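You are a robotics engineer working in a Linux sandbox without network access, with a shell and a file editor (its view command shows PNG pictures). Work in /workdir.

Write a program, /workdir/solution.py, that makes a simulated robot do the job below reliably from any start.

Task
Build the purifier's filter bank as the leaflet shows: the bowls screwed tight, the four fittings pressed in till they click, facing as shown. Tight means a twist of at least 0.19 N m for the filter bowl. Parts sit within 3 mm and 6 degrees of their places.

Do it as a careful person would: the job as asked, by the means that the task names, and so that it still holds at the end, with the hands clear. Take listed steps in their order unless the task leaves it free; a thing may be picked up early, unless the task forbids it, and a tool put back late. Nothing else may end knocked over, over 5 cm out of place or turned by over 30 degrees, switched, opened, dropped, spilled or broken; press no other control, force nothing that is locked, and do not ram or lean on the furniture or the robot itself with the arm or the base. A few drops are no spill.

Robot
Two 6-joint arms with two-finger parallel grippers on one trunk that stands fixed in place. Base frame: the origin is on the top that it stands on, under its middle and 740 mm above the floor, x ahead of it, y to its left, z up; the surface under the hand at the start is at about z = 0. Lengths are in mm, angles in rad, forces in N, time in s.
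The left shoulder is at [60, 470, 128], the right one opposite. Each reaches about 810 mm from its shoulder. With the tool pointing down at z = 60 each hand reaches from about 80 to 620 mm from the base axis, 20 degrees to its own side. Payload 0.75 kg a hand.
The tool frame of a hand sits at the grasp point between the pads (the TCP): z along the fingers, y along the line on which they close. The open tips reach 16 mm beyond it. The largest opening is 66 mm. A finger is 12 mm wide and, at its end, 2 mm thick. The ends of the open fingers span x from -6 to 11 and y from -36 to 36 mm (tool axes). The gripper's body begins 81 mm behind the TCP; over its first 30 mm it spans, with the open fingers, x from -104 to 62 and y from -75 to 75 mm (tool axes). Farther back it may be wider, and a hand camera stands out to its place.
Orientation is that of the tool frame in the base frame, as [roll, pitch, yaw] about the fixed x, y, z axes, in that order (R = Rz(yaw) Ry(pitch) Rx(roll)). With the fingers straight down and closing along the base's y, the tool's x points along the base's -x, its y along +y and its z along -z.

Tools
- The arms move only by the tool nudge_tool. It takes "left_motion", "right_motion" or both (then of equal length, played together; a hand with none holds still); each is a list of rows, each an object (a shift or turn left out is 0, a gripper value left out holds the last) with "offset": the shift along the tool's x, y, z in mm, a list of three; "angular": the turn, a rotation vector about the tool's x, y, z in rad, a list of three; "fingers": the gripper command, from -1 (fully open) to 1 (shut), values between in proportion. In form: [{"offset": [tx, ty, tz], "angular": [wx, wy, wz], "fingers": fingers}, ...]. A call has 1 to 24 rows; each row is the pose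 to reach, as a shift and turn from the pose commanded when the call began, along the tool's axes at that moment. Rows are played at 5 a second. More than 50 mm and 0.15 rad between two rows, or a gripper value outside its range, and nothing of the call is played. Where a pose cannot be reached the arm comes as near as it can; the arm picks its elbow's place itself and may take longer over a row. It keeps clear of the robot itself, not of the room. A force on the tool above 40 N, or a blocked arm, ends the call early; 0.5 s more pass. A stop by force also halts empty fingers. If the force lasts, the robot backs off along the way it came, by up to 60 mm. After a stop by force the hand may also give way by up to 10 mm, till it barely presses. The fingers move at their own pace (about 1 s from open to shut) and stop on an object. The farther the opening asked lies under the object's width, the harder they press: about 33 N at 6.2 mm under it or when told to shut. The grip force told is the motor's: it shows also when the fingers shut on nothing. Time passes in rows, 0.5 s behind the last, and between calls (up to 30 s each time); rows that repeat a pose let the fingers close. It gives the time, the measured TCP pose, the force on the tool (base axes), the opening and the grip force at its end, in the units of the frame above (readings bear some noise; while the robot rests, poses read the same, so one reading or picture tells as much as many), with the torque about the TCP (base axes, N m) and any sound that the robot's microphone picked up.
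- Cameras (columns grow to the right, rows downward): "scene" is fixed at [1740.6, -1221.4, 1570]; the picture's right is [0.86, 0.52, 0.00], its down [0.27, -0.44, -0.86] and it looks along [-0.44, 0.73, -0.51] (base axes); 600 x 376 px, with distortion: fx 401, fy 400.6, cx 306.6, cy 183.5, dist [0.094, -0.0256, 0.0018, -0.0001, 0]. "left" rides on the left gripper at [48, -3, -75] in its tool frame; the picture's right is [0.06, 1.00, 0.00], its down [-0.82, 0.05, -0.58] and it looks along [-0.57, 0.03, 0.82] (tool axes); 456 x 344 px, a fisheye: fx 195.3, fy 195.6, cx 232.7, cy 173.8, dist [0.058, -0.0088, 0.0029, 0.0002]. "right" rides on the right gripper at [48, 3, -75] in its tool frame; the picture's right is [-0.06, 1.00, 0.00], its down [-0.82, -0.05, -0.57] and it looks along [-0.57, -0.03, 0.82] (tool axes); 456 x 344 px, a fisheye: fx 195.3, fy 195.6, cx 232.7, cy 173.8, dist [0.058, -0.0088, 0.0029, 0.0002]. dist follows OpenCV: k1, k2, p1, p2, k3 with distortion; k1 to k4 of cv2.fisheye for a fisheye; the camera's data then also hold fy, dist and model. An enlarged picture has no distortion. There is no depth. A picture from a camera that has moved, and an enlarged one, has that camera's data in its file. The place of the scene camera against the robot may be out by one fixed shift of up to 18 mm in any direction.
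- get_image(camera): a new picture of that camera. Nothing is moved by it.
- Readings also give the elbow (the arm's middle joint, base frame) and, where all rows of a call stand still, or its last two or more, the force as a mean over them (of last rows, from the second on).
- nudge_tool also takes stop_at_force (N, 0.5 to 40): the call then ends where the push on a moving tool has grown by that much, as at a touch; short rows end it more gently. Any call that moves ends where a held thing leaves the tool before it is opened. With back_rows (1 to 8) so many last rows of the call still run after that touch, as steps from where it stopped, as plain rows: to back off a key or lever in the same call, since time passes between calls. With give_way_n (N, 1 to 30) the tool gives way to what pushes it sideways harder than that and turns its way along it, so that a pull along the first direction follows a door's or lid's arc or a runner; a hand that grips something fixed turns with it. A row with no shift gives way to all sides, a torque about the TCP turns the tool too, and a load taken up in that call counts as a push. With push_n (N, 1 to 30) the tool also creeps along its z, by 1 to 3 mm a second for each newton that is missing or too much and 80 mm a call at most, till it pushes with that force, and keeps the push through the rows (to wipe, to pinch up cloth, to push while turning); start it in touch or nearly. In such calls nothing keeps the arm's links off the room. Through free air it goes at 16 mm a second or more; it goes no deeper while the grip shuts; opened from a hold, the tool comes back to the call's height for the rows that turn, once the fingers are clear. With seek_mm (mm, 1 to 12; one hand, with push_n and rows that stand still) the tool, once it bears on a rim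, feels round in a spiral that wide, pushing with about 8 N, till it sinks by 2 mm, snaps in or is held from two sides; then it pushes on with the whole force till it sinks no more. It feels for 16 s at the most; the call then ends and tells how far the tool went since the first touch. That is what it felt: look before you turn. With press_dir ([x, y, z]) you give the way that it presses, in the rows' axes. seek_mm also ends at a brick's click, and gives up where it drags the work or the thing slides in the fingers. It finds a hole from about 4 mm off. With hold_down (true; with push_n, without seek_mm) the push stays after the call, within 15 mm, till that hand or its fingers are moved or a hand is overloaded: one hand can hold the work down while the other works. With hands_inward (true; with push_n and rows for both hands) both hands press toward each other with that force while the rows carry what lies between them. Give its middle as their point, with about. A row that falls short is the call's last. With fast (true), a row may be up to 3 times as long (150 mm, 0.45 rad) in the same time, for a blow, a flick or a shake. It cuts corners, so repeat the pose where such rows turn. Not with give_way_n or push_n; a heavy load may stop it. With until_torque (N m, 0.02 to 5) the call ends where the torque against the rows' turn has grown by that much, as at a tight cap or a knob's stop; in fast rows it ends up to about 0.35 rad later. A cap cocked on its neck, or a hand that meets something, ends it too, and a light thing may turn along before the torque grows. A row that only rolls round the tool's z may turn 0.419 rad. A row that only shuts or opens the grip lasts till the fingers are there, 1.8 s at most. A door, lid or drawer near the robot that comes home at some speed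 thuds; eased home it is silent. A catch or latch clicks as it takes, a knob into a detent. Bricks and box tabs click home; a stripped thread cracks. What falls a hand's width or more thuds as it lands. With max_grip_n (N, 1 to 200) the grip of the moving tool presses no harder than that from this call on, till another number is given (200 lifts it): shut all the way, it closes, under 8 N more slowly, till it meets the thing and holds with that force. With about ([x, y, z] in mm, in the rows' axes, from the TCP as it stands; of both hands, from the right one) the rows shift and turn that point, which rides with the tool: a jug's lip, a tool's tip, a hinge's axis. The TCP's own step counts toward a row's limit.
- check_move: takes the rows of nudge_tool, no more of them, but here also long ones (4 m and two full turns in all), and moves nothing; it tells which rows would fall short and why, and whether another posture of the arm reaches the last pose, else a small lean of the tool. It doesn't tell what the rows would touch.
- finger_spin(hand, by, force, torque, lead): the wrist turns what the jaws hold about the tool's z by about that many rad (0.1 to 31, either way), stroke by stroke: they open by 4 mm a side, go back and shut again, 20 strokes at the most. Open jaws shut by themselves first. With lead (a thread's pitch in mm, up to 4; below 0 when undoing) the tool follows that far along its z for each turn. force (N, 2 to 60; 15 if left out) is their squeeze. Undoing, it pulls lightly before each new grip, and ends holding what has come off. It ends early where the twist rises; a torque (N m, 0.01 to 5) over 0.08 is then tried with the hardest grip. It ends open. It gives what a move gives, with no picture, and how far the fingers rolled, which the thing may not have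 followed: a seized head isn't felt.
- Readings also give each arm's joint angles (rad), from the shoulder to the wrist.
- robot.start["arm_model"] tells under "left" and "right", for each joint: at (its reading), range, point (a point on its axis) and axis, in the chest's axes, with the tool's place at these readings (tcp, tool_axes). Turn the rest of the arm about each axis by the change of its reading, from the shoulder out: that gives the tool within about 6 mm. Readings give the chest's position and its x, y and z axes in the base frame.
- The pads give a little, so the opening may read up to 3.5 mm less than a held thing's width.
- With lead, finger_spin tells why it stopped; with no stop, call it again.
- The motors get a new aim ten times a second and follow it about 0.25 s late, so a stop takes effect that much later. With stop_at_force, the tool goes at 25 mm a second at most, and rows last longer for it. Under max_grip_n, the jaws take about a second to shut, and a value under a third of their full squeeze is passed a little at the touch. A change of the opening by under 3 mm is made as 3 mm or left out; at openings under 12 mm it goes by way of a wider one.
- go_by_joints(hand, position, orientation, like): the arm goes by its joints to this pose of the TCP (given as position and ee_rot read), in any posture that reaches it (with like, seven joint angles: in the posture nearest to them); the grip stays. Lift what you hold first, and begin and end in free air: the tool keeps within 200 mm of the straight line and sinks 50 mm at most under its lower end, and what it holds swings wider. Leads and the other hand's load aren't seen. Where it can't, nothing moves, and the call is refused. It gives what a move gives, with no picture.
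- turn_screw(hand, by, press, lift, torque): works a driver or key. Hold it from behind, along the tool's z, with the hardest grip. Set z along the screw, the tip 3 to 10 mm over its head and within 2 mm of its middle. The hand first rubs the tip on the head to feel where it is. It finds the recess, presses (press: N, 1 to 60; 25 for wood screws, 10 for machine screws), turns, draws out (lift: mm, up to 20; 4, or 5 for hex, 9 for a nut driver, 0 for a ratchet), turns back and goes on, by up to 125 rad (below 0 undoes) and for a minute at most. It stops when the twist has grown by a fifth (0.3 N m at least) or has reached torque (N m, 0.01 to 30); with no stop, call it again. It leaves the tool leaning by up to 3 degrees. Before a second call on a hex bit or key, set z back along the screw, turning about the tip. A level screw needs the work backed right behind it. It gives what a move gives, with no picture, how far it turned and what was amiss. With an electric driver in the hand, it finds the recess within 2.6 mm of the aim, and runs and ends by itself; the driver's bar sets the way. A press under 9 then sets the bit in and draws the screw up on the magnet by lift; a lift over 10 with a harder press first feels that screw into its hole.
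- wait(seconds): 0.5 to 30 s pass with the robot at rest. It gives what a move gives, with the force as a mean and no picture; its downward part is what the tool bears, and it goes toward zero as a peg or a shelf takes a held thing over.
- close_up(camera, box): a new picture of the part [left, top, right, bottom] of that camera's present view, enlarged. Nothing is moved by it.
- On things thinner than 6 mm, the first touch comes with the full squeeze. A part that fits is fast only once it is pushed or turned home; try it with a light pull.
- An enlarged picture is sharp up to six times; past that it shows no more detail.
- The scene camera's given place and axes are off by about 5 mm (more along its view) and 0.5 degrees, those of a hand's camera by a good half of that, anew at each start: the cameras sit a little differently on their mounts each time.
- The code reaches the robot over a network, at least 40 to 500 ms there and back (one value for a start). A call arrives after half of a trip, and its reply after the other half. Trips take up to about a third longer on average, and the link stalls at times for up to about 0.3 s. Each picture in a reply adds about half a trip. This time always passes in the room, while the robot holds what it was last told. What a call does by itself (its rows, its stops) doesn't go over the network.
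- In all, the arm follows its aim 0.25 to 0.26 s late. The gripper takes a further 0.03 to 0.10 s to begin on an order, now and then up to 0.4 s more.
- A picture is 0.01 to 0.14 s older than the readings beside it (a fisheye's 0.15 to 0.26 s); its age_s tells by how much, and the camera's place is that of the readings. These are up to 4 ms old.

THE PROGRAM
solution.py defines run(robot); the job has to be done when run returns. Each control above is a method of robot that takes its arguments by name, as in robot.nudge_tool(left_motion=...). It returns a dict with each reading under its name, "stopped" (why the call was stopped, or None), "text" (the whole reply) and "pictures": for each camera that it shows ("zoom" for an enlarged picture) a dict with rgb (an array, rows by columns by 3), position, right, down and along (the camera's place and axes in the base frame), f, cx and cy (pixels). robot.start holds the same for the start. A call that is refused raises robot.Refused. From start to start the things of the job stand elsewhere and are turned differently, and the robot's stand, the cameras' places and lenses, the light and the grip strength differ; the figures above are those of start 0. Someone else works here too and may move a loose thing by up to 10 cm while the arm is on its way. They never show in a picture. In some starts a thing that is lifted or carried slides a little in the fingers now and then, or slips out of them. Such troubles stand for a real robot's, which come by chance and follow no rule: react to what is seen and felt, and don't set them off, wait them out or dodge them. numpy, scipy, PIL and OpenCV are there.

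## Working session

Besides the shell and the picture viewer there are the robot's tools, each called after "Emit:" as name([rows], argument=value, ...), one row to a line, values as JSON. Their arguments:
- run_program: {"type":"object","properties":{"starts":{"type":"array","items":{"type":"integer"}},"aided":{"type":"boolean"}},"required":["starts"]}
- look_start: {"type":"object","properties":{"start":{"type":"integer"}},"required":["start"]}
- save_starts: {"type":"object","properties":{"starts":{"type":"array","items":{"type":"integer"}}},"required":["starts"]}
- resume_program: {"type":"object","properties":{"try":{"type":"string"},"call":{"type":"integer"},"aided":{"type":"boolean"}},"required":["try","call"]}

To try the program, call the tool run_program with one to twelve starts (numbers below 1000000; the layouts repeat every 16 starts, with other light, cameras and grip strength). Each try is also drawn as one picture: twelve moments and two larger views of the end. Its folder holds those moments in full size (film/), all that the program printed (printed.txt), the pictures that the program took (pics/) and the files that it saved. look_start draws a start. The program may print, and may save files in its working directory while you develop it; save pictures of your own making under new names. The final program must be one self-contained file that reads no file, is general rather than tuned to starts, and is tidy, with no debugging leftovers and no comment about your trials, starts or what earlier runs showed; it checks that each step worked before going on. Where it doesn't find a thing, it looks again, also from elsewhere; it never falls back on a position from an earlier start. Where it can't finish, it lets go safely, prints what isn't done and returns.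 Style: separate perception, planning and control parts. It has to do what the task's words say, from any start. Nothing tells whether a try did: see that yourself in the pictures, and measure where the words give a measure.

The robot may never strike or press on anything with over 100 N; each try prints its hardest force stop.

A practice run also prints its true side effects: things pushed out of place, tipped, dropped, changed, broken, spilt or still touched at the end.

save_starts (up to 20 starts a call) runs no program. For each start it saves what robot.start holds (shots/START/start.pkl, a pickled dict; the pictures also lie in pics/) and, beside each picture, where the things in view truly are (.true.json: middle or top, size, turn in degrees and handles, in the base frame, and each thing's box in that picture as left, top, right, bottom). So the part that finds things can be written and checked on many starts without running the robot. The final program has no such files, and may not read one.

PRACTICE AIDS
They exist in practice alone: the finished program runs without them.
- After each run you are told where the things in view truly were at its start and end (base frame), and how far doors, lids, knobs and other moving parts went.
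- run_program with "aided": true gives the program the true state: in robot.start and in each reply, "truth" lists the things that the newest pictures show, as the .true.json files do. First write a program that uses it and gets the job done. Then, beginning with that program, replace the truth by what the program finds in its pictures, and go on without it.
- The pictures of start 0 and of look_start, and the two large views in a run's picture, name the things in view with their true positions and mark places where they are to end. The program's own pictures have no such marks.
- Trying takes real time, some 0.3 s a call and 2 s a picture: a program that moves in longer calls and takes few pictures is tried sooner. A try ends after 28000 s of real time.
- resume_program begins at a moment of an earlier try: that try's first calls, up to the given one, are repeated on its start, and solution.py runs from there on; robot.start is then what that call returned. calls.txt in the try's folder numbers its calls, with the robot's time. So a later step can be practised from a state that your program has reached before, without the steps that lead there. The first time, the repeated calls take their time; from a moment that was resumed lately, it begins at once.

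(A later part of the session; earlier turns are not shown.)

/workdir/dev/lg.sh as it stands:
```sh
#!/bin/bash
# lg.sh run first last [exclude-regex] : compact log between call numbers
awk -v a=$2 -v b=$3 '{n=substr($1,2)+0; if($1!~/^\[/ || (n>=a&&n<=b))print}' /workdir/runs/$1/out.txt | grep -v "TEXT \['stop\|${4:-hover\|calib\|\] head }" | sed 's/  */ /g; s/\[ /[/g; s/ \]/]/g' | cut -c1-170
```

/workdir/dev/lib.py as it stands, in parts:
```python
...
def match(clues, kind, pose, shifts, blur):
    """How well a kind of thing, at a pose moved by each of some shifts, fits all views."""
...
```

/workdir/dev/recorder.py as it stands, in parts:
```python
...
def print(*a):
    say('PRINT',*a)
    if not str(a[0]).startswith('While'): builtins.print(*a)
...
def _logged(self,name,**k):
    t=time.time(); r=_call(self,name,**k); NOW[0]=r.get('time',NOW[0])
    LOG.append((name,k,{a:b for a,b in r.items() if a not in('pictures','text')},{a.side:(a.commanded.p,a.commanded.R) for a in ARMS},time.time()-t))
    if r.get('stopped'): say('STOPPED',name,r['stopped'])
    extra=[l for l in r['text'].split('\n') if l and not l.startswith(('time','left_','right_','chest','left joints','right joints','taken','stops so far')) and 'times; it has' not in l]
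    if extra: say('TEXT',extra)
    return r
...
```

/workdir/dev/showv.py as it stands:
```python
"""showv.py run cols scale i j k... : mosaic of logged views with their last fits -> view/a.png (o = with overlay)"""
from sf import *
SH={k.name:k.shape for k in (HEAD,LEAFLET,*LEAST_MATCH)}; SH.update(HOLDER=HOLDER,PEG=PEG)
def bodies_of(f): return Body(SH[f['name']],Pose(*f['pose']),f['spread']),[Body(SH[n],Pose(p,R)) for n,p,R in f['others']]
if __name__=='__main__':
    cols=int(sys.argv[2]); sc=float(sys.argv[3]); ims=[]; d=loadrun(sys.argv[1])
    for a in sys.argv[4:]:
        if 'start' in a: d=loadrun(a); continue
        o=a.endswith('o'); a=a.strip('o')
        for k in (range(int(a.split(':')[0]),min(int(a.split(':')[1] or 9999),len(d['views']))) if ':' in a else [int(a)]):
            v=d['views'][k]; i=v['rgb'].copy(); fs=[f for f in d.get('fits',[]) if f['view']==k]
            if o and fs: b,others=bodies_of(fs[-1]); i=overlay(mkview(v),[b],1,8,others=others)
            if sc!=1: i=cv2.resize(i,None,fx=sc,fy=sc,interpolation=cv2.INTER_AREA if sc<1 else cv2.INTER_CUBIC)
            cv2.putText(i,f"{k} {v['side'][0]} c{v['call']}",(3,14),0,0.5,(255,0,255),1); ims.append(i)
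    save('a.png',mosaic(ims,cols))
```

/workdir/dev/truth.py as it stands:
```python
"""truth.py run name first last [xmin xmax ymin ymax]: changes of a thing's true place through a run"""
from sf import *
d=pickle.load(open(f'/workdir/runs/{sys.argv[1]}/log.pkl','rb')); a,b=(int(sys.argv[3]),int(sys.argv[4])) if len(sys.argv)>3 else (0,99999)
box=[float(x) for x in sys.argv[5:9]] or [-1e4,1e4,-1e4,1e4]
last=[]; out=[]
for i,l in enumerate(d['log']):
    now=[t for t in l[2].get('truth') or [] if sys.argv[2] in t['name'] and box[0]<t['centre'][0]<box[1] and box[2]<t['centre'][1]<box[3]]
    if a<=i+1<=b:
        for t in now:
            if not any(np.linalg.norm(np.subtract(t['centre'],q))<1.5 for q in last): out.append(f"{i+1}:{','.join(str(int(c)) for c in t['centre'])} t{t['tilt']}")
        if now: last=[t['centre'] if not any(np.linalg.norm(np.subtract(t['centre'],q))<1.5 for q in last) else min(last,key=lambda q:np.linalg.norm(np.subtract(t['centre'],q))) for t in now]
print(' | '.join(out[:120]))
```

Emit:
run_program(starts=[0,1,2,3,5,6,7,9,11,13,14,15], aided=true)

```text
start 0: the program ran to its end; ended at 316 s after 208 calls; force stops 0; side effects: none; picture: runs/015_start0/film.png
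truly, at the start (base frame, mm): filter head middle [419.0, -38.0, 24.0], turned 91.0 degrees; core tube middle [366.0, 185.0, 52.0], turned 92.0 degrees; rubber seal middle [446.0, 188.0, 9.0], turned 92.0 degrees; sediment cartridge middle [472.0, -255.0, 44.0], turned 90.0 degrees; end cap middle [550.0, -415.0, 11.0], turned 90.0 degrees; core tube middle [363.0, 265.0, 52.0], turned 92.0 degrees; rubber seal middle [443.0, 268.0, 9.0], turned 92.0 degrees; carbon cartridge middle [472.0, -415.0, 44.0], turned 90.0 degrees; end cap middle [550.0, -335.0, 11.0], turned 90.0 degrees; core tube middle [361.0, 345.0, 52.0], turned 92.0 degrees; rubber seal middle [441.0, 348.0, 9.0], turned 92.0 degrees; mineral cartridge middle [472.0, -335.0, 44.0], turned 90.0 degrees; end cap middle [550.0, -255.0, 11.0], turned 90.0 degrees; filter bowl middle [398.0, -527.0, 28.0], turned 58.0 degrees; filter bowl middle [385.0, -335.0, 60.0], turned 90.0 degrees; filter bowl middle [385.0, -255.0, 60.0], turned 90.0 degrees
truly, at the end (base frame, mm): filter head middle [418.0, -38.0, 24.0], turned 90.0 degrees; core tube middle [400.0, -120.0, 73.0], turned 3.0 degrees; rubber seal middle [445.0, 189.0, 9.0], turned 92.0 degrees; sediment cartridge middle [472.0, -255.0, 44.0], turned 90.0 degrees; end cap middle [550.0, -415.0, 11.0], turned 90.0 degrees; core tube middle [400.0, -39.0, 73.0], turned 51.0 degrees; rubber seal middle [443.0, 269.0, 9.0], turned 92.0 degrees; carbon cartridge middle [472.0, -415.0, 44.0], turned 90.0 degrees; end cap middle [550.0, -335.0, 11.0], turned 90.0 degrees; core tube middle [400.0, 44.0, 73.0], turned 62.0 degrees; rubber seal middle [441.0, 349.0, 9.0], turned 92.0 degrees; mineral cartridge middle [472.0, -335.0, 44.0], turned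 90.0 degrees; end cap middle [550.0, -255.0, 11.0], turned 90.0 degrees; filter bowl middle [398.0, -527.0, 28.0], turned 58.0 degrees; filter bowl middle [385.0, -335.0, 60.0], turned 90.0 degrees; filter bowl middle [385.0, -255.0, 60.0], turned 90.0 degrees

start 1: the program ran to its end; ended at 294 s after 212 calls; force stops 0; side effects: none; picture: runs/015_start1/film.png
truly, at the start (base frame, mm): filter head middle [511.0, 25.0, 24.0], turned 94.0 degrees; core tube middle [404.0, 249.0, 52.0], turned 89.0 degrees; rubber seal middle [484.0, 248.0, 9.0], turned 89.0 degrees; sediment cartridge middle [518.0, -207.0, 44.0], turned 89.0 degrees; end cap middle [594.0, -368.0, 11.0], turned 89.0 degrees; core tube middle [406.0, 329.0, 52.0], turned 89.0 degrees; carbon cartridge middle [516.0, -367.0, 44.0], turned 89.0 degrees; end cap middle [595.0, -288.0, 11.0], turned 89.0 degrees; core tube middle [408.0, 409.0, 52.0], turned 89.0 degrees; mineral cartridge middle [517.0, -287.0, 44.0], turned 89.0 degrees; end cap middle [596.0, -208.0, 11.0], turned 89.0 degrees; filter bowl middle [542.0, -488.0, 28.0], turned 48.0 degrees; filter bowl middle [430.0, -286.0, 60.0], turned 89.0 degrees; filter bowl middle [431.0, -206.0, 60.0], turned 89.0 degrees; inlet elbow middle [573.0, 403.0, 25.0], turned 89.0 degrees; outlet elbow middle [571.0, 298.0, 25.0], turned 89.0 degrees
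truly, at the end (base frame, mm): filter head middle [405.0, 23.0, 24.0], turned 91.0 degrees; core tube middle [388.0, -59.0, 73.0], turned 29.0 degrees; rubber seal middle [480.0, 250.0, 9.0], turned 88.0 degrees; sediment cartridge middle [518.0, -207.0, 44.0], turned 89.0 degrees; end cap middle [594.0, -368.0, 11.0], turned 89.0 degrees; core tube middle [387.0, 23.0, 73.0], turned 56.0 degrees; rubber seal middle [482.0, 330.0, 9.0], turned 88.0 degrees; carbon cartridge middle [516.0, -367.0, 44.0], turned 89.0 degrees; end cap middle [595.0, -288.0, 11.0], turned 89.0 degrees; core tube middle [386.0, 105.0, 73.0], turned 51.0 degrees; mineral cartridge middle [517.0, -287.0, 44.0], turned 89.0 degrees; end cap middle [596.0, -208.0, 11.0], turned 89.0 degrees; filter bowl middle [542.0, -488.0, 28.0], turned 48.0 degrees; filter bowl middle [430.0, -286.0, 60.0], turned 89.0 degrees; filter bowl middle [431.0, -206.0, 60.0], turned 89.0 degrees; inlet elbow middle [451.0, -107.0, 46.0], turned 89.0 degrees

start 2: the program ran to its end; ended at 430 s after 303 calls; force stops 0; side effects: none; picture: runs/015_start2/film.png
truly, at the start (base frame, mm): filter head middle [524.0, 23.0, 24.0], turned 89.0 degrees; core tube middle [409.0, 269.0, 52.0], turned 83.0 degrees; rubber seal middle [489.0, 259.0, 9.0], turned 83.0 degrees; sediment cartridge middle [522.0, -205.0, 44.0], turned 90.0 degrees; end cap middle [600.0, -365.0, 11.0], turned 90.0 degrees; core tube middle [419.0, 349.0, 52.0], turned 83.0 degrees; rubber seal middle [498.0, 339.0, 9.0], turned 83.0 degrees; carbon cartridge middle [522.0, -365.0, 44.0], turned 90.0 degrees; end cap middle [600.0, -285.0, 11.0], turned 90.0 degrees; core tube middle [429.0, 428.0,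 52.0], turned 83.0 degrees; rubber seal middle [508.0, 418.0, 9.0], turned 83.0 degrees; mineral cartridge middle [522.0, -285.0, 44.0], turned 90.0 degrees; end cap middle [600.0, -205.0, 11.0], turned 90.0 degrees; filter bowl middle [435.0, -365.0, 60.0], turned 90.0 degrees; filter bowl middle [435.0, -285.0, 60.0], turned 90.0 degrees; filter bowl middle [435.0, -205.0, 60.0], turned 90.0 degrees
truly, at the end (base frame, mm): filter head middle [412.0, 25.0, 24.0], turned 90.0 degrees; core tube middle [393.0, -57.0, 73.0], turned 20.0 degrees; rubber seal middle [486.0, 260.0, 9.0], turned 83.0 degrees; sediment cartridge middle [522.0, -205.0, 44.0], turned 90.0 degrees; end cap middle [600.0, -365.0, 11.0], turned 90.0 degrees; core tube middle [394.0, 24.0, 73.0], turned 53.0 degrees; rubber seal middle [496.0, 339.0, 9.0], turned 83.0 degrees; carbon cartridge middle [522.0, -365.0, 44.0], turned 90.0 degrees; end cap middle [600.0, -285.0, 11.0], turned 90.0 degrees; core tube middle [394.0, 107.0, 73.0], turned 43.0 degrees; rubber seal middle [505.0, 419.0, 9.0], turned 83.0 degrees; mineral cartridge middle [522.0, -285.0, 44.0], turned 90.0 degrees; end cap middle [600.0, -205.0, 11.0], turned 90.0 degrees; filter bowl middle [435.0, -365.0, 60.0], turned 90.0 degrees; filter bowl middle [435.0, -285.0, 60.0], turned 90.0 degrees; filter bowl middle [435.0, -205.0, 60.0], turned 90.0 degrees

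start 3: the program ran to its end; ended at 353 s after 250 calls; force stops 0; side effects: none; picture: runs/015_start3/film.png
truly, at the start (base frame, mm): filter head middle [461.0, -33.0, 24.0], turned 89.0 degrees; core tube middle [417.0, 189.0, 52.0], turned 90.0 degrees; rubber seal middle [497.0, 189.0, 9.0], turned 90.0 degrees; sediment cartridge middle [522.0, -255.0, 44.0], turned 90.0 degrees; end cap middle [600.0, -415.0, 11.0], turned 90.0 degrees; core tube middle [417.0, 269.0, 52.0], turned 90.0 degrees; rubber seal middle [497.0, 269.0, 9.0], turned 90.0 degrees; carbon cartridge middle [522.0, -415.0, 44.0], turned 90.0 degrees; end cap middle [600.0, -335.0, 11.0], turned 90.0 degrees; core tube middle [416.0, 349.0, 52.0], turned 90.0 degrees; mineral cartridge middle [522.0, -335.0, 44.0], turned 90.0 degrees; end cap middle [600.0, -255.0, 11.0], turned 90.0 degrees; filter bowl middle [442.0, -431.0, 60.0], turned 49.0 degrees; filter bowl middle [435.0, -335.0, 60.0], turned 90.0 degrees; filter bowl middle [435.0, -255.0, 60.0], turned 90.0 degrees; inlet elbow middle [581.0, 347.0, 25.0], turned 90.0 degrees
truly, at the end (base frame, mm): filter head middle [426.0, -34.0, 24.0], turned 90.0 degrees; core tube middle [409.0, -116.0, 73.0], turned -12.0 degrees; rubber seal middle [493.0, 190.0, 9.0], turned 90.0 degrees; sediment cartridge middle [522.0, -255.0, 44.0], turned 90.0 degrees; end cap middle [600.0, -415.0, 11.0], turned 90.0 degrees; core tube middle [408.0, -34.0, 73.0], turned 90.0 degrees; rubber seal middle [492.0, 270.0, 9.0], turned 90.0 degrees; carbon cartridge middle [522.0, -415.0, 44.0], turned 90.0 degrees; end cap middle [600.0, -335.0, 11.0], turned 90.0 degrees; core tube middle [407.0, 47.0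, 73.0], turned 59.0 degrees; rubber seal middle [492.0, 350.0, 9.0], turned 90.0 degrees; mineral cartridge middle [522.0, -335.0, 44.0], turned 90.0 degrees; end cap middle [600.0, -255.0, 11.0], turned 90.0 degrees; filter bowl middle [442.0, -431.0, 60.0], turned 49.0 degrees; filter bowl middle [435.0, -335.0, 60.0], turned 90.0 degrees; filter bowl middle [435.0, -255.0, 60.0], turned 90.0 degrees

start 5: the program ran to its end; ended at 360 s after 238 calls; force stops 0; side effects: none; picture: runs/015_start5/film.png
truly, at the start (base frame, mm): filter head middle [461.0, -27.0, 24.0], turned 101.0 degrees; core tube middle [435.0, 218.0, 52.0], turned 86.0 degrees; rubber seal middle [515.0, 212.0, 9.0], turned 86.0 degrees; sediment cartridge middle [522.0, -255.0, 44.0], turned 90.0 degrees; end cap middle [600.0, -415.0, 11.0], turned 90.0 degrees; core tube middle [441.0, 298.0, 52.0], turned 86.0 degrees; rubber seal middle [521.0, 292.0, 9.0], turned 86.0 degrees; carbon cartridge middle [522.0, -415.0, 44.0], turned 90.0 degrees; end cap middle [600.0, -335.0, 11.0], turned 90.0 degrees; core tube middle [447.0, 378.0, 52.0], turned 86.0 degrees; rubber seal middle [527.0, 372.0, 9.0], turned 86.0 degrees; mineral cartridge middle [522.0, -335.0, 44.0], turned 90.0 degrees; end cap middle [600.0, -255.0, 11.0], turned 90.0 degrees; filter bowl middle [452.0, -431.0, 60.0], turned -104.0 degrees; filter bowl middle [435.0, -335.0, 60.0], turned 90.0 degrees; filter bowl middle [435.0, -255.0, 60.0], turned 90.0 degrees
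truly, at the end (base frame, mm): filter head middle [428.0, -31.0, 24.0], turned 91.0 degrees; core tube middle [411.0, -114.0, 73.0], turned -14.0 degrees; rubber seal middle [513.0, 213.0, 9.0], turned 86.0 degrees; sediment cartridge middle [522.0, -255.0, 44.0], turned 90.0 degrees; end cap middle [600.0, -415.0, 11.0], turned 90.0 degrees; core tube middle [410.0, -32.0, 73.0], turned 26.0 degrees; rubber seal middle [519.0, 292.0, 9.0], turned 86.0 degrees; carbon cartridge middle [522.0, -415.0, 44.0], turned 90.0 degrees; end cap middle [600.0, -335.0, 11.0], turned 90.0 degrees; core tube middle [409.0, 51.0, 73.0], turned 51.0 degrees; rubber seal middle [525.0, 372.0, 9.0], turned 86.0 degrees; mineral cartridge middle [522.0, -335.0, 44.0], turned 90.0 degrees; end cap middle [600.0, -255.0, 11.0], turned 90.0 degrees; filter bowl middle [452.0, -431.0, 60.0], turned -104.0 degrees; filter bowl middle [435.0, -335.0, 60.0], turned 90.0 degrees; filter bowl middle [435.0, -255.0, 60.0], turned 90.0 degrees

start 6: the program ran to its end; ended at 348 s after 253 calls; force stops 0; side effects: none; picture: runs/015_start6/film.png
truly, at the start (base frame, mm): filter head middle [485.0, 16.0, 24.0], turned 84.0 degrees; core tube middle [424.0, 267.0, 52.0], turned 83.0 degrees; rubber seal middle [503.0, 257.0, 9.0], turned 83.0 degrees; sediment cartridge middle [505.0, -220.0, 44.0], turned 91.0 degrees; end cap middle [585.0, -379.0, 11.0], turned 91.0 degrees; core tube middle [433.0, 346.0, 52.0], turned 83.0 degrees; rubber seal middle [513.0, 337.0, 9.0], turned 83.0 degrees; carbon cartridge middle [507.0, -380.0, 44.0], turned 91.0 degrees; end cap middle [584.0, -299.0, 11.0], turned 91.0 degrees; core tube middle [443.0, 426.0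, 52.0], turned 83.0 degrees; mineral cartridge middle [506.0, -300.0, 44.0], turned 91.0 degrees; end cap middle [582.0, -219.0, 11.0], turned 91.0 degrees; filter bowl middle [421.0, -382.0, 60.0], turned 91.0 degrees; filter bowl middle [419.0, -302.0, 60.0], turned 91.0 degrees; filter bowl middle [418.0, -222.0, 60.0], turned 91.0 degrees; pressure gauge middle [601.0, 356.0, 37.0], turned 83.0 degrees
truly, at the end (base frame, mm): filter head middle [411.0, 17.0, 24.0], turned 90.0 degrees; core tube middle [393.0, -65.0, 73.0], turned 21.0 degrees; rubber seal middle [501.0, 258.0, 9.0], turned 83.0 degrees; sediment cartridge middle [505.0, -220.0, 44.0], turned 91.0 degrees; end cap middle [585.0, -379.0, 11.0], turned 91.0 degrees; core tube middle [394.0, 17.0, 73.0], turned 52.0 degrees; rubber seal middle [511.0, 337.0, 9.0], turned 83.0 degrees; carbon cartridge middle [507.0, -380.0, 44.0], turned 91.0 degrees; end cap middle [584.0, -299.0, 11.0], turned 91.0 degrees; core tube middle [394.0, 99.0, 73.0], turned 42.0 degrees; rubber seal middle [521.0, 416.0, 9.0], turned 83.0 degrees; mineral cartridge middle [506.0, -300.0, 44.0], turned 91.0 degrees; end cap middle [582.0, -219.0, 11.0], turned 91.0 degrees; filter bowl middle [421.0, -382.0, 60.0], turned 91.0 degrees; filter bowl middle [419.0, -302.0, 60.0], turned 91.0 degrees; filter bowl middle [418.0, -222.0, 60.0], turned 91.0 degrees

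start 7: the program ran to its end; ended at 448 s after 278 calls; force stops 0; side effects: none; picture: runs/015_start7/film.png
truly, at the start (base frame, mm): filter head middle [501.0, 13.0, 24.0], turned 95.0 degrees; core tube middle [440.0, 251.0, 52.0], turned 92.0 degrees; sediment cartridge middle [522.0, -205.0, 44.0], turned 90.0 degrees; end cap middle [600.0, -365.0, 11.0], turned 90.0 degrees; core tube middle [437.0, 331.0, 52.0], turned 92.0 degrees; carbon cartridge middle [522.0, -365.0, 44.0], turned 90.0 degrees; end cap middle [600.0, -285.0, 11.0], turned 90.0 degrees; core tube middle [433.0, 410.0, 52.0], turned 92.0 degrees; rubber seal middle [513.0, 414.0, 9.0], turned 92.0 degrees; mineral cartridge middle [522.0, -285.0, 44.0], turned 90.0 degrees; end cap middle [600.0, -205.0, 11.0], turned 90.0 degrees; filter bowl middle [378.0, -523.0, 28.0], turned -110.0 degrees; filter bowl middle [435.0, -285.0, 60.0], turned 90.0 degrees; filter bowl middle [435.0, -205.0, 60.0], turned 90.0 degrees; inlet elbow middle [598.0, 415.0, 25.0], turned 92.0 degrees; outlet elbow middle [603.0, 310.0, 25.0], turned 92.0 degrees
truly, at the end (base frame, mm): filter head middle [407.0, 12.0, 24.0], turned 91.0 degrees; core tube middle [390.0, -70.0, 73.0], turned 93.0 degrees; rubber seal middle [513.0, 254.0, 9.0], turned 93.0 degrees; sediment cartridge middle [522.0, -205.0, 44.0], turned 90.0 degrees; end cap middle [600.0, -365.0, 11.0], turned 90.0 degrees; core tube middle [388.0, 94.0, 73.0], turned 62.0 degrees; rubber seal middle [508.0, 334.0, 9.0], turned 93.0 degrees; carbon cartridge middle [522.0, -365.0, 44.0], turned 90.0 degrees; end cap middle [600.0, -285.0, 11.0], turned 90.0 degrees; core tube middle [389.0, 12.0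, 73.0], turned 44.0 degrees; rubber seal middle [504.0, 414.0, 9.0], turned 93.0 degrees; mineral cartridge middle [522.0, -285.0, 44.0], turned 90.0 degrees; end cap middle [600.0, -205.0, 11.0], turned 90.0 degrees; filter bowl middle [378.0, -523.0, 28.0], turned -110.0 degrees; filter bowl middle [435.0, -285.0, 60.0], turned 90.0 degrees; filter bowl middle [435.0, -205.0, 60.0], turned 90.0 degrees

start 9: the program ran to its end; ended at 448 s after 248 calls; force stops 0; side effects: none; picture: runs/015_start9/film.png
truly, at the start (base frame, mm): filter head middle [534.0, 19.0, 24.0], turned 94.0 degrees; core tube middle [454.0, 252.0, 52.0], turned 93.0 degrees; rubber seal middle [534.0, 256.0, 9.0], turned 93.0 degrees; sediment cartridge middle [522.0, -205.0, 44.0], turned 90.0 degrees; end cap middle [600.0, -365.0, 11.0], turned 90.0 degrees; core tube middle [450.0, 332.0, 52.0], turned 93.0 degrees; rubber seal middle [530.0, 336.0, 9.0], turned 93.0 degrees; carbon cartridge middle [522.0, -365.0, 44.0], turned 90.0 degrees; end cap middle [600.0, -285.0, 11.0], turned 90.0 degrees; core tube middle [447.0, 412.0, 52.0], turned 93.0 degrees; mineral cartridge middle [522.0, -285.0, 44.0], turned 90.0 degrees; end cap middle [600.0, -205.0, 11.0], turned 90.0 degrees; filter bowl middle [482.0, -506.0, 28.0], turned -176.0 degrees; filter bowl middle [435.0, -285.0, 60.0], turned 90.0 degrees; filter bowl middle [435.0, -205.0, 60.0], turned 90.0 degrees; outlet elbow middle [616.0, 312.0, 25.0], turned 93.0 degrees
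truly, at the end (base frame, mm): filter head middle [414.0, 17.0, 24.0], turned 89.0 degrees; core tube middle [395.0, -65.0, 73.0], turned 103.0 degrees; rubber seal middle [530.0, 257.0, 9.0], turned 93.0 degrees; sediment cartridge middle [522.0, -205.0, 44.0], turned 90.0 degrees; end cap middle [600.0, -365.0, 11.0], turned 90.0 degrees; core tube middle [397.0, 99.0, 73.0], turned 61.0 degrees; rubber seal middle [526.0, 337.0, 9.0], turned 93.0 degrees; carbon cartridge middle [522.0, -365.0, 44.0], turned 90.0 degrees; end cap middle [600.0, -285.0, 11.0], turned 90.0 degrees; core tube middle [396.0, 17.0, 73.0], turned 44.0 degrees; rubber seal middle [523.0, 417.0, 9.0], turned 93.0 degrees; mineral cartridge middle [522.0, -285.0, 44.0], turned 90.0 degrees; end cap middle [600.0, -205.0, 11.0], turned 90.0 degrees; filter bowl middle [482.0, -506.0, 28.0], turned -176.0 degrees; filter bowl middle [435.0, -285.0, 60.0], turned 90.0 degrees; filter bowl middle [435.0, -205.0, 60.0], turned 90.0 degrees

start 11: the program ran to its end; ended at 305 s after 199 calls; force stops 0; side effects: none; picture: runs/015_start11/film.png
truly, at the start (base frame, mm): filter head middle [454.0, 20.0, 24.0], turned 88.0 degrees; core tube middle [364.0, 262.0, 52.0], turned 85.0 degrees; rubber seal middle [443.0, 255.0, 9.0], turned 85.0 degrees; sediment cartridge middle [472.0, -205.0, 44.0], turned 90.0 degrees; end cap middle [550.0, -365.0, 11.0], turned 90.0 degrees; core tube middle [370.0, 341.0, 52.0], turned 85.0 degrees; rubber seal middle [450.0, 335.0, 9.0], turned 85.0 degrees; carbon cartridge middle [472.0, -365.0, 44.0], turned 90.0 degrees; end cap middle [550.0, -285.0, 11.0], turned 90.0 degrees; core tube middle [376.0, 421.0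, 52.0], turned 85.0 degrees; rubber seal middle [456.0, 415.0, 9.0], turned 85.0 degrees; mineral cartridge middle [472.0, -285.0, 44.0], turned 90.0 degrees; end cap middle [550.0, -205.0, 11.0], turned 90.0 degrees; filter bowl middle [425.0, -488.0, 28.0], turned -179.0 degrees; filter bowl middle [385.0, -285.0, 60.0], turned 90.0 degrees; filter bowl middle [385.0, -205.0, 60.0], turned 90.0 degrees
truly, at the end (base frame, mm): filter head middle [406.0, 22.0, 24.0], turned 90.0 degrees; core tube middle [389.0, -60.0, 73.0], turned 101.0 degrees; rubber seal middle [440.0, 257.0, 9.0], turned 85.0 degrees; sediment cartridge middle [472.0, -205.0, 44.0], turned 90.0 degrees; end cap middle [550.0, -365.0, 11.0], turned 90.0 degrees; core tube middle [388.0, 103.0, 73.0], turned 55.0 degrees; rubber seal middle [447.0, 336.0, 9.0], turned 85.0 degrees; carbon cartridge middle [472.0, -365.0, 44.0], turned 90.0 degrees; end cap middle [550.0, -285.0, 11.0], turned 90.0 degrees; core tube middle [389.0, 21.0, 73.0], turned 36.0 degrees; mineral cartridge middle [472.0, -285.0, 44.0], turned 90.0 degrees; end cap middle [550.0, -205.0, 11.0], turned 90.0 degrees; filter bowl middle [425.0, -488.0, 28.0], turned -179.0 degrees; filter bowl middle [385.0, -285.0, 60.0], turned 90.0 degrees; filter bowl middle [385.0, -205.0, 60.0], turned 90.0 degrees; inlet elbow middle [451.0, -109.0, 46.0], turned 86.0 degrees

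start 13: the program ran to its end; ended at 292 s after 212 calls; force stops 0; side effects: none; picture: runs/015_start13/film.png
truly, at the start (base frame, mm): filter head middle [513.0, 20.0, 24.0], turned 80.0 degrees; core tube middle [439.0, 260.0, 52.0], turned 85.0 degrees; rubber seal middle [519.0, 253.0, 9.0], turned 85.0 degrees; sediment cartridge middle [522.0, -205.0, 44.0], turned 90.0 degrees; end cap middle [600.0, -365.0, 11.0], turned 90.0 degrees; core tube middle [446.0, 340.0, 52.0], turned 85.0 degrees; carbon cartridge middle [522.0, -365.0, 44.0], turned 90.0 degrees; end cap middle [600.0, -285.0, 11.0], turned 90.0 degrees; core tube middle [454.0, 420.0, 52.0], turned 85.0 degrees; mineral cartridge middle [522.0, -285.0, 44.0], turned 90.0 degrees; end cap middle [600.0, -205.0, 11.0], turned 90.0 degrees; filter bowl middle [458.0, -458.0, 28.0], turned 179.0 degrees; filter bowl middle [435.0, -285.0, 60.0], turned 90.0 degrees; filter bowl middle [435.0, -205.0, 60.0], turned 90.0 degrees; outlet elbow middle [608.0, 298.0, 25.0], turned 85.0 degrees; pressure gauge middle [613.0, 355.0, 37.0], turned 85.0 degrees
truly, at the end (base frame, mm): filter head middle [426.0, 25.0, 24.0], turned 88.0 degrees; core tube middle [405.0, -56.0, 73.0], turned 84.0 degrees; rubber seal middle [514.0, 252.0, 9.0], turned 85.0 degrees; sediment cartridge middle [522.0, -205.0, 44.0], turned 90.0 degrees; end cap middle [600.0, -365.0, 11.0], turned 90.0 degrees; core tube middle [408.0, 25.0, 73.0], turned 63.0 degrees; rubber seal middle [521.0, 332.0, 9.0], turned 85.0 degrees; carbon cartridge middle [522.0, -365.0, 44.0], turned 90.0 degrees; end cap middle [600.0, -285.0, 11.0], turned 90.0 degrees; core tube middle [410.0, 107.0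, 73.0], turned 45.0 degrees; rubber seal middle [528.0, 412.0, 9.0], turned 85.0 degrees; mineral cartridge middle [522.0, -285.0, 44.0], turned 90.0 degrees; end cap middle [600.0, -205.0, 11.0], turned 90.0 degrees; filter bowl middle [458.0, -458.0, 28.0], turned 179.0 degrees; filter bowl middle [435.0, -285.0, 60.0], turned 90.0 degrees; filter bowl middle [435.0, -205.0, 60.0], turned 90.0 degrees

start 14: the program ran to its end; ended at 323 s after 221 calls; force stops 0; side effects: none; picture: runs/015_start14/film.png
truly, at the start (base frame, mm): filter head middle [404.0, -28.0, 24.0], turned 92.0 degrees; core tube middle [359.0, 208.0, 52.0], turned 89.0 degrees; rubber seal middle [439.0, 206.0, 9.0], turned 89.0 degrees; sediment cartridge middle [472.0, -255.0, 44.0], turned 90.0 degrees; end cap middle [550.0, -415.0, 11.0], turned 90.0 degrees; core tube middle [360.0, 288.0, 52.0], turned 89.0 degrees; rubber seal middle [440.0, 286.0, 9.0], turned 89.0 degrees; carbon cartridge middle [472.0, -415.0, 44.0], turned 90.0 degrees; end cap middle [550.0, -335.0, 11.0], turned 90.0 degrees; core tube middle [361.0, 368.0, 52.0], turned 89.0 degrees; rubber seal middle [441.0, 366.0, 9.0], turned 89.0 degrees; mineral cartridge middle [472.0, -335.0, 44.0], turned 90.0 degrees; end cap middle [550.0, -255.0, 11.0], turned 90.0 degrees; filter bowl middle [425.0, -516.0, 28.0], turned -29.0 degrees; filter bowl middle [385.0, -335.0, 60.0], turned 90.0 degrees; filter bowl middle [385.0, -255.0, 60.0], turned 90.0 degrees
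truly, at the end (base frame, mm): filter head middle [403.0, -28.0, 24.0], turned 92.0 degrees; core tube middle [388.0, -111.0, 73.0], turned 1.0 degrees; rubber seal middle [433.0, 208.0, 9.0], turned 89.0 degrees; sediment cartridge middle [472.0, -255.0, 44.0], turned 90.0 degrees; end cap middle [550.0, -415.0, 11.0], turned 90.0 degrees; core tube middle [385.0, -28.0, 73.0], turned 60.0 degrees; rubber seal middle [434.0, 288.0, 9.0], turned 89.0 degrees; carbon cartridge middle [472.0, -415.0, 44.0], turned 90.0 degrees; end cap middle [550.0, -335.0, 11.0], turned 90.0 degrees; core tube middle [382.0, 53.0, 73.0], turned 58.0 degrees; rubber seal middle [435.0, 368.0, 9.0], turned 89.0 degrees; mineral cartridge middle [472.0, -335.0, 44.0], turned 90.0 degrees; end cap middle [550.0, -255.0, 11.0], turned 90.0 degrees; filter bowl middle [425.0, -516.0, 28.0], turned -29.0 degrees; filter bowl middle [385.0, -335.0, 60.0], turned 90.0 degrees; filter bowl middle [385.0, -255.0, 60.0], turned 90.0 degrees

start 15: the program ran to its end; ended at 295 s after 211 calls; force stops 0; side effects: none; picture: runs/015_start15/film.png
truly, at the start (base frame, mm): filter head middle [443.0, 27.0, 24.0], turned 93.0 degrees; core tube middle [440.0, 261.0, 52.0], turned 93.0 degrees; rubber seal middle [520.0, 265.0, 9.0], turned 93.0 degrees; sediment cartridge middle [511.0, -227.0, 44.0], turned 92.0 degrees; end cap middle [593.0, -384.0, 11.0], turned 92.0 degrees; core tube middle [435.0, 341.0, 52.0], turned 93.0 degrees; rubber seal middle [515.0, 345.0, 9.0], turned 93.0 degrees; carbon cartridge middle [515.0, -387.0, 44.0], turned 92.0 degrees; end cap middle [591.0, -304.0, 11.0], turned 92.0 degrees; core tube middle [430.0, 420.0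, 52.0], turned 93.0 degrees; rubber seal middle [510.0, 425.0, 9.0], turned 93.0 degrees; mineral cartridge middle [513.0, -307.0, 44.0], turned 92.0 degrees; end cap middle [589.0, -224.0, 11.0], turned 92.0 degrees; filter bowl middle [447.0, -482.0, 28.0], turned -135.0 degrees; filter bowl middle [426.0, -309.0, 60.0], turned 92.0 degrees; filter bowl middle [424.0, -229.0, 60.0], turned 92.0 degrees
truly, at the end (base frame, mm): filter head middle [402.0, 26.0, 24.0], turned 90.0 degrees; core tube middle [384.0, -56.0, 73.0], turned 34.0 degrees; rubber seal middle [517.0, 266.0, 9.0], turned 94.0 degrees; sediment cartridge middle [511.0, -227.0, 44.0], turned 92.0 degrees; end cap middle [593.0, -384.0, 11.0], turned 92.0 degrees; core tube middle [384.0, 26.0, 73.0], turned 62.0 degrees; rubber seal middle [512.0, 346.0, 9.0], turned 94.0 degrees; carbon cartridge middle [515.0, -387.0, 44.0], turned 92.0 degrees; end cap middle [591.0, -304.0, 11.0], turned 92.0 degrees; core tube middle [384.0, 108.0, 73.0], turned 54.0 degrees; mineral cartridge middle [513.0, -307.0, 44.0], turned 92.0 degrees; end cap middle [589.0, -224.0, 11.0], turned 92.0 degrees; filter bowl middle [447.0, -482.0, 28.0], turned -135.0 degrees; filter bowl middle [426.0, -309.0, 60.0], turned 92.0 degrees; filter bowl middle [424.0, -229.0, 60.0], turned 92.0 degrees; inlet elbow middle [448.0, -104.0, 46.0], turned 91.0 degrees
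```

```bash
cd /workdir; cat > dev/sm.sh <<'E'
#!/bin/bash
# sm.sh runnumber : troubles per start
for d in $(ls -d /workdir/runs/$1_start* | sort -V); do echo "-- $(basename $d): $(grep -c 'TRY' $d/out.txt) tries, $(grep 'TRY' $d/out.txt | grep -vc ' 0 \[') retries, last $(grep STEP $d/out.txt | tail -1 | sed 's/=== STEP//')"; grep -h "PRINT\|leant\|Traceback\|Error\|heard" $d/out.txt | grep -v "heard: snap" | sed 's/PRINT //; s/While fitting the//; s/; the commanded pose is now the measured one//' | cut -c1-140 | head -${2:-8}; done
E
chmod +x dev/sm.sh; dev/sm.sh 015; grep -h "seated\|loose\|load" runs/015_start*/out.txt | python3 -c "
import sys,re,collections,numpy as np
D=collections.defaultdict(list)
for l in sys.stdin:
    m=re.match(r'\[.*?\] (\w+) ([a-z ]+) \d+ (\d+) ([\d.]+) .*match ([-\d.]+)',l)
    if m: D[m[1],m[2]].append((float(m[4]),float(m[5])))
for k,v in sorted(D.items()):
    v=np.array(v); print(k,len(v),'share',np.percentile(v[:,0],[0,5,50]).round(2),'match',np.percentile(v[:,1],[0,5,50]).round(2))
"
```

```text
-- 015_start0: 6 tries, 0 retries, last [208 315s]  rubber seal -82.0 True
-- 015_start1: 6 tries, 1 retries, last [212 293s]  rubber seal -82.0 True
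-- 015_start2: 22 tries, 16 retries, last [303 429s]  rubber seal -82.0 True
[163 261s]  blue inlet elbow: the blue inlet elbow does not go onto its seat.
-- 015_start3: 9 tries, 3 retries, last [250 353s]  rubber seal -82.0 True
-- 015_start5: 8 tries, 2 retries, last [238 359s]  rubber seal -82.0 True
-- 015_start6: 9 tries, 3 retries, last [253 347s]  rubber seal -82.0 True
-- 015_start7: 14 tries, 8 retries, last [278 446s]  rubber seal -82.0 True
-- 015_start9: 9 tries, 3 retries, last [248 446s]  rubber seal -82.0 True
-- 015_start11: 6 tries, 1 retries, last [199 304s]  rubber seal -82.0 True
-- 015_start13: 7 tries, 2 retries, last [212 292s]  rubber seal -82.0 True
-- 015_start14: 8 tries, 2 retries, last [221 322s]  rubber seal -82.0 True
-- 015_start15: 7 tries, 2 retries, last [211 294s]  rubber seal -82.0 True
('load', 'blue inlet elbow') 68 share [0.55 0.58 0.68] match [0.33 0.37 0.45]
('load', 'core tube') 109 share [0.66 0.7  0.8 ] match [0.42 0.52 0.57]
('load', 'pressure gauge') 42 share [0.35 0.62 0.68] match [0.18 0.22 0.34]
('loose', 'blue inlet elbow') 24 share [0.77 0.78 0.81] match [0.38 0.39 0.42]
('loose', 'core tube') 72 share [0.7  0.73 0.87] match [0.53 0.59 0.65]
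('loose', 'pressure gauge') 24 share [0.41 0.48 0.62] match [0.21 0.22 0.3 ]
('seated', 'blue inlet elbow') 33 share [0.7  0.72 0.82] match [0.32 0.35 0.49]
('seated', 'core tube') 36 share [0.65 0.72 0.79] match [0.46 0.57 0.63]
('seated', 'pressure gauge') 12 share [0.67 0.68 0.72] match [0.25 0.25 0.3 ]
```

```bash
cd /workdir && dev/lg.sh 015_start2 60 180 'calib\|\] head \|load \|loose' | grep -v "hover 8" | sed 's/blue inlet elbow//' | head -64; grep -h -B1 "TRY.* [1-9] \[" runs/015_start{7,9,6,3}/out.txt >/dev/null; for k in 3 6 7 9; do grep -h "TRY\|MOVE" runs/015_start$k/out.txt | sed 's/  */ /g; s/\[ /[/g; s/ \]/]/g; s/ F .*//; s/blue inlet//' | grep -B1 "TRY.* [1-9] \[" | cut -c1-90; done
```

```text
[60 139s] TEXT ['head pan, tilt: [0.183, 0.838]']
[61 141s] TEXT ['head pan, tilt: [0.183, 0.838]']
[62 141s] MOVE 3.9 left [592. 412. 6.] -> (46.1, -123.0) hd/lean [-84, 55]
[63 146s] TEXT ['head pan, tilt: [0.183, 0.838]']
[64 150s] TEXT ['head pan, tilt: [0.183, 0.838]']
[66 152s] TEXT ['head pan, tilt: [0.183, 0.838]']
[68 154s] TEXT ['head pan, tilt: [0.183, 0.838]']
[69 155s] TEXT ['head pan, tilt: [0.183, 0.838]']
[70 157s] TEXT ['head pan, tilt: [0.183, 0.838]']
[70 157s] at grasp [0.1 -0.1 -0.6]
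[71 158s] TEXT ['head pan, tilt: [0.183, 0.838]']
[71 158s] gripped 14.3 32.2 [0.1 0.2 -0.3]
[72 160s] TEXT ['head pan, tilt: [0.183, 0.838]']
[74 165s] TEXT ['head pan, tilt: [0.183, 0.838]']
[77 167s] TEXT ['head pan, tilt: [0.183, 0.838]']
[80 170s] TEXT ['head pan, tilt: [0.183, 0.838]']
[81 171s] TEXT ['head pan, tilt: [0.183, 0.838]']
[81 171s] hover 4 [-0.4 0.1 2.7]
[82 172s] TEXT ['head pan, tilt: [0.183, 0.838]']
[82 172s] TRY  0 [0.7 0.4 -1.1] aim [0. 0. 0.] F [-3.3, 3.2, 5.8]
[83 173s] TEXT ['head pan, tilt: [0.183, 0.838]']
[84 174s] TEXT ['head pan, tilt: [0.183, 0.838]']
[85 175s] TEXT ['head pan, tilt: [0.183, 0.838]']
[85 175s] hover 4 [-0.7 -0.1 4.4]
[86 176s] TEXT ['head pan, tilt: [0.183, 0.838]']
[86 176s] hover 3 [-1.1 -0.1 2.6]
[87 178s] TEXT ['head pan, tilt: [0.183, 0.838]']
[87 178s] hover 3 [-0.7 0.6 2.7]
[88 179s] TEXT ['head pan, tilt: [0.183, 0.838]']
[88 179s] TRY  1 [0.3 1.2 -0.8] aim [-0.4 -0.2 0.] F [-7.3, 7.9, 4.7]
[89 180s] TEXT ['head pan, tilt: [0.183, 0.838]']
[90 182s] TEXT ['head pan, tilt: [0.183, 0.838]']
[93 184s] TEXT ['head pan, tilt: [0.183, 0.838]']
[94 185s] TEXT ['head pan, tilt: [0.183, 0.838]']
[94 185s] hover 4 [0.1 0.6 3.1]
[95 186s] TEXT ['head pan, tilt: [0.183, 0.838]']
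[95 186s] TRY  2 [-0.4 -0.3 -2.] aim [-0.6 -0.9 0.] F [0.6, -0.2, 2.0]
[96 187s] TEXT ['head pan, tilt: [0.183, 0.838]']
[97 189s] TEXT ['head pan, tilt: [0.183, 0.838]']
[98 190s] TEXT ['head pan, tilt: [0.183, 0.838]']
[98 190s] hover 4 [-0.6 0.1 7.8]
[99 191s] TEXT ['head pan, tilt: [0.183, 0.838]']
[99 191s] TRY  3 [0.9 0.5 -1.7] aim [-0.4 -0.7 0.] F [0.2, 1.9, 4.5]
[100 192s] TEXT ['head pan, tilt: [0.183, 0.838]']
[101 194s] TEXT ['head pan, tilt: [0.183, 0.838]']
[104 196s] TEXT ['head pan, tilt: [0.183, 0.838]']
[105 197s] TEXT ['head pan, tilt: [0.183, 0.838]']
[105 197s] hover 4 [0. 1. 4.3]
[106 198s] TEXT ['head pan, tilt: [0.183, 0.838]']
[106 198s] hover 3 [-0.1 1. 3.9]
[107 199s] TEXT ['head pan, tilt: [0.183, 0.838]']
[107 199s] hover 3 [-0.1 0.5 5.4]
[108 201s] TEXT ['head pan, tilt: [0.183, 0.838]']
[108 201s] TRY  4 [2.2 0.1 -0.9] aim [0.5 -1. 0.] F [0.0, 1.8, 5.5]
[109 202s] TEXT ['head pan, tilt: [0.183, 0.838]']
[110 203s] TEXT ['head pan, tilt: [0.183, 0.838]']
[111 204s] TEXT ['head pan, tilt: [0.183, 0.838]']
[111 204s] hover 4 [0.9 0.9 6.]
[112 205s] TEXT ['head pan, tilt: [0.183, 0.838]']
[112 205s] hover 3 [0.3 0.8 3.9]
[113 206s] TEXT ['head pan, tilt: [0.183, 0.838]']
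[113 206s] hover 3 [-0.5 -0.7 0.9]
[114 207s] TEXT ['head pan, tilt: [0.183, 0.838]']
[114 207s] TRY  5 [-1.4 -0.4 0.] aim [-2.5 -0.2 0.] F [-0.7, 0.3, 3.1]
[144 234s] TRY pressure gauge 0 [1.2 -1.7 1.2] aim [0. 0. 0.]
[148 238s] TRY pressure gauge 1 [0.1 0.4 -0.3] aim [-0.7 1. 0.]
[157 246s] TRY pressure gauge 2 [0.8 -0.9 1.9] aim [-0.8 0.7 0.]
[162 252s] TRY pressure gauge 3 [-1.5 1.3 -3.8] aim [-1.2 1.3 0.]
[146 233s] TRY pressure gauge 0 [2.4 -2.2 0.7] aim [0. 0. 0.]
[152 239s] TRY pressure gauge 1 [-0.5 0.9 -2.] aim [-1.4 1.3 0.]
[159 245s] TRY pressure gauge 2 [0.2 -1.6 0.6] aim [-1.1 0.8 0.]
[165 252s] TRY pressure gauge 3 [-0.9 1.5 -5.7] aim [-1.2 1.7 0.]
[112 224s] TRY  elbow 0 [-1.6 2.2 -1.9] aim [0. 0. 0.]
[118 231s] TRY  elbow 1 [0.2 -0.2 -1.1] aim [1. -1.3 0.]
[127 242s] TRY  elbow 2 [0.2 -0.1 -1.6] aim [0.9 -1.2 0.]
[131 247s] TRY  elbow 3 [0.3 -0.7 -5.9] aim [0.8 -1.1 0.]
--
[159 289s] TRY pressure gauge 0 [1.8 -1.9 -2.4] aim [0. 0. 0.]
[163 295s] TRY pressure gauge 1 [0.1 0.3 -1.7] aim [-1.1 1.2 0.]
[171 304s] TRY pressure gauge 2 [-0.2 0.7 -2.1] aim [-1.2 1. 0.]
[176 310s] TRY pressure gauge 3 [-0.3 0.1 -0.6] aim [-1.1 0.6 0.]
[185 321s] TRY pressure gauge 4 [0.2 -1.2 -2.1] aim [0.5 0.5 0.]
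[189 326s] TRY pressure gauge 5 [-1.3 1.7 -8.4] aim [-1.3 2.1 0.]
[146 296s] TRY pressure gauge 0 [1.1 -0.6 -1.5] aim [0. 0. 0.]
[152 305s] TRY pressure gauge 1 [0.4 -0.3 -5.8] aim [-0.7 0.3 0.]
--
[176 340s] TRY core tube 0 [3.1 -0.1 -1.2] aim [0. 0. 0.]
[182 348s] TRY core tube 1 [0.5 -0.1 -1.] aim [-1.9 0.1 0.]
[189 357s] TRY core tube 2 [-0.2 -0.1 -3.8] aim [-2.2 0.1 0.]
```

```bash
cd /workdir && sed -i "s/'taken','stops so far'/'taken','stops so far','head pan'/" dev/recorder.py && sed -i "s/grep -v \"TEXT \\\\\['stop/grep -v \"head pan\\\\|TEXT \\\\['stop/" dev/lg.sh && grep -l "head pan" runs/015*/out.txt; dev/lg.sh 015_start2 114 185 'hover\|calib\|\] head \|loose' | sed 's/blue inlet elbow//' | cut -c1-110; cd dev; python3 truth.py 015_start2 'filter head' 60 190; python3 showv.py 015_start2 4 0.7 29o 30o 37o 38o 
```

```text
runs/015_start2/out.txt
[114 207s] TRY  5 [-1.4 -0.4 0.] aim [-2.5 -0.2 0.] F [-0.7, 0.3, 3.1]
[117 210s] load  36 162 0.62 [0.1 -0.6 -0.4 0.7 -0.1 -1.] match 0.42
[121 214s] TRY  6 [0.9 -0.5 -0.8] aim [-0.8 -1.7 0.] F [0.6, -0.8, 1.3]
[127 221s] TRY  7 [-0. 0.1 -1.] aim [-1. 0.5 0.] F [1.3, -0.8, 3.1]
[130 224s] load  38 165 0.6 [-0. 0.5 0. -0.6 0.1 0.8] match 0.42
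[134 229s] TRY  8 [-2.5 0.7 0.6] aim [-2.4 -0.8 0.] F [-4.2, 7.0, 5.4]
[138 234s] TRY  9 [2.3 0.1 -1.] aim [2.2 -1.1 0.] F [0.5, 2.7, 6.8]
[141 236s] load  40 163 0.62 [-0.1 0.1 -0.3 -0.1 -0.3 0.2] match 0.39
[145 241s] TRY  10 [-0.3 0.6 -1.2] aim [-2.2 0.5 0.] F [1.3, -2.2, 3.3]
[151 248s] TRY  11 [-0.2 -2.5 0.1] aim [-0.7 -3. 0.] F [-3.9, 4.8, 5.0]
[154 250s] load  42 163 0.6 [-0. 0. 0.1 -0.1 0.3 0.] match 0.38
[158 255s] TRY  12 [1. 3.4 0.7] aim [0.3 1.9 0.] F [-4.6, 6.4, 6.6]
[162 259s] TRY  13 [-1.8 -2.1 0.6] aim [-3. -2.4 0.] F [1.6, 1.2, 5.5]
[163 261s] PRINT While fitting the : the blue inlet elbow does not go onto its seat.
[166 263s] load  44 166 0.55 [-0.1 -0. -0.4 0. -0.1 -0.1] match 0.38
[169 265s] load  46 161 0.58 [0.1 -0.6 -0.1 0.6 -0. -0.8] match 0.4
[175 272s] TRY  0 [1.2 0.1 -1.] aim [0. 0. 0.] F [-1.0, 2.4, 5.5]
[180 278s] TRY  1 [0.5 -0.4 -3.] aim [-0.7 -0.1 0.] F [1.5, -1.7, 2.6]
[181 279s] low 30.0 [0. -0.6 31.1] F [-6.5, 5.0, 1.3]
60:411,24,24 t0 | 146:411,26,24 t0
```

View /workdir/view/a.png

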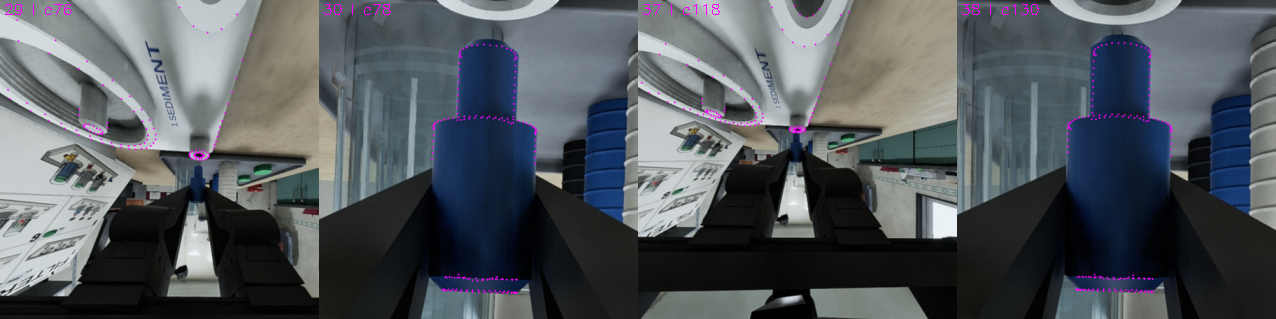

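```bash
cd /workdir && n=$(grep -n "STEP end cap" runs/014_start5/out.txt | head -1 | cut -d: -f1); tail -n +$n runs/014_start5/out.txt | grep "TRY\|low\|press\|seated end\|STEP\|PRINT\|gripped" | sed 's/  */ /g; s/\[ /[/g; s/ \]/]/g' | cut -c1-120 | head -24; grep "TRY.*cartridge" runs/014_start5/out.txt | grep -v mineral | sed 's/  */ /g; s/\[ /[/g; s/ \]/]/g' | cut -c1-90 | tail -5; ls runs/015_start2/state* runs/015_start5/state* runs/015_start9/state* runs/015_start0/state* | tr '\n' ' ' | sed 's/runs.015_start//g'
```

```text
[1257 1551s] === STEP end cap 82.0 True
[1264 1563s] gripped 32.8 32.8 [-0.5 0.5 -0.9]
[1284 1595s] gripped 32.8 33.3 [-0.8 -0.9 -0.9]
[1302 1623s] gripped 32.8 33.0 [0.9 0.2 -0.2]
[1314 1638s] TRY end cap 0 [2.2 0.3 -4.5] aim [0. 0. 0.] F [0.6, 2.3, 6.9]
[1315 1639s] low 111.0 [2.1 0.4 114.6] F [2.0, 4.7, 11.1]
[1316 1641s] press 10 [-2.6 0.2 114.2] F [-1.7, -1.8, 15.8] 
[1317 1642s] press 20 [-5.4 -0. 113.4] F [1.1, 2.7, 3.0] 
[1322 1647s] seated end cap 348 243 0.9 [1.1 0.9 113.4] [0.2 -0.3] yaw 50.0 match 0.67
[1322 1647s] === STEP end cap 0.0 True
[1322 1647s] PRINT Giving up: there is no way to get the end cap to its seat.
[1341 1683s] PRINT Not done: end cap (socket 2), end cap (socket 1), filter bowl (socket 3), filter bowl (socket 2), fil
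[1205 1490s] TRY carbon cartridge 5 [-1.1 0.4 -2.3] aim [-1.6 0.8 0.] F [5.3, 6.8, 4.6]
[1212 1497s] TRY carbon cartridge 6 [0.3 -0.2 -2.2] aim [-0.1 -1.1 0.] F [4.4, 6.4, 4.7]
[1218 1504s] TRY carbon cartridge 7 [0.7 0.6 -2.4] aim [0. 0.9 0.] F [4.8, 5.7, 4.8]
[1225 1511s] TRY carbon cartridge 8 [-1.5 -0.3 -2.7] aim [-1.7 -0.8 0.] F [4.8, 6.5, 2.0]
[1250 1542s] TRY sediment cartridge 0 [-0.2 -0.7 -7.4] aim [0. 0. 0.] F [-1.2, -0.3, 1.3]
0/state_102.pkl 0/state_128.pkl 0/state_153.pkl 0/state_180.pkl 0/state_208.pkl 0/state_50.pkl 2/state_186.pkl 2/state_218.pkl 2/state_249.pkl 2/state_277.pkl 2/state_303.pkl 2/state_50.pkl 5/state_119.pkl 5/state_157.pkl 5/state_183.pkl 5/state_211.pkl 5/state_238.pkl 5/state_50.pkl 9/state_124.pkl 9/state_158.pkl 9/state_196.pkl 9/state_222.pkl 9/state_248.pkl 9/state_50.pkl 
```

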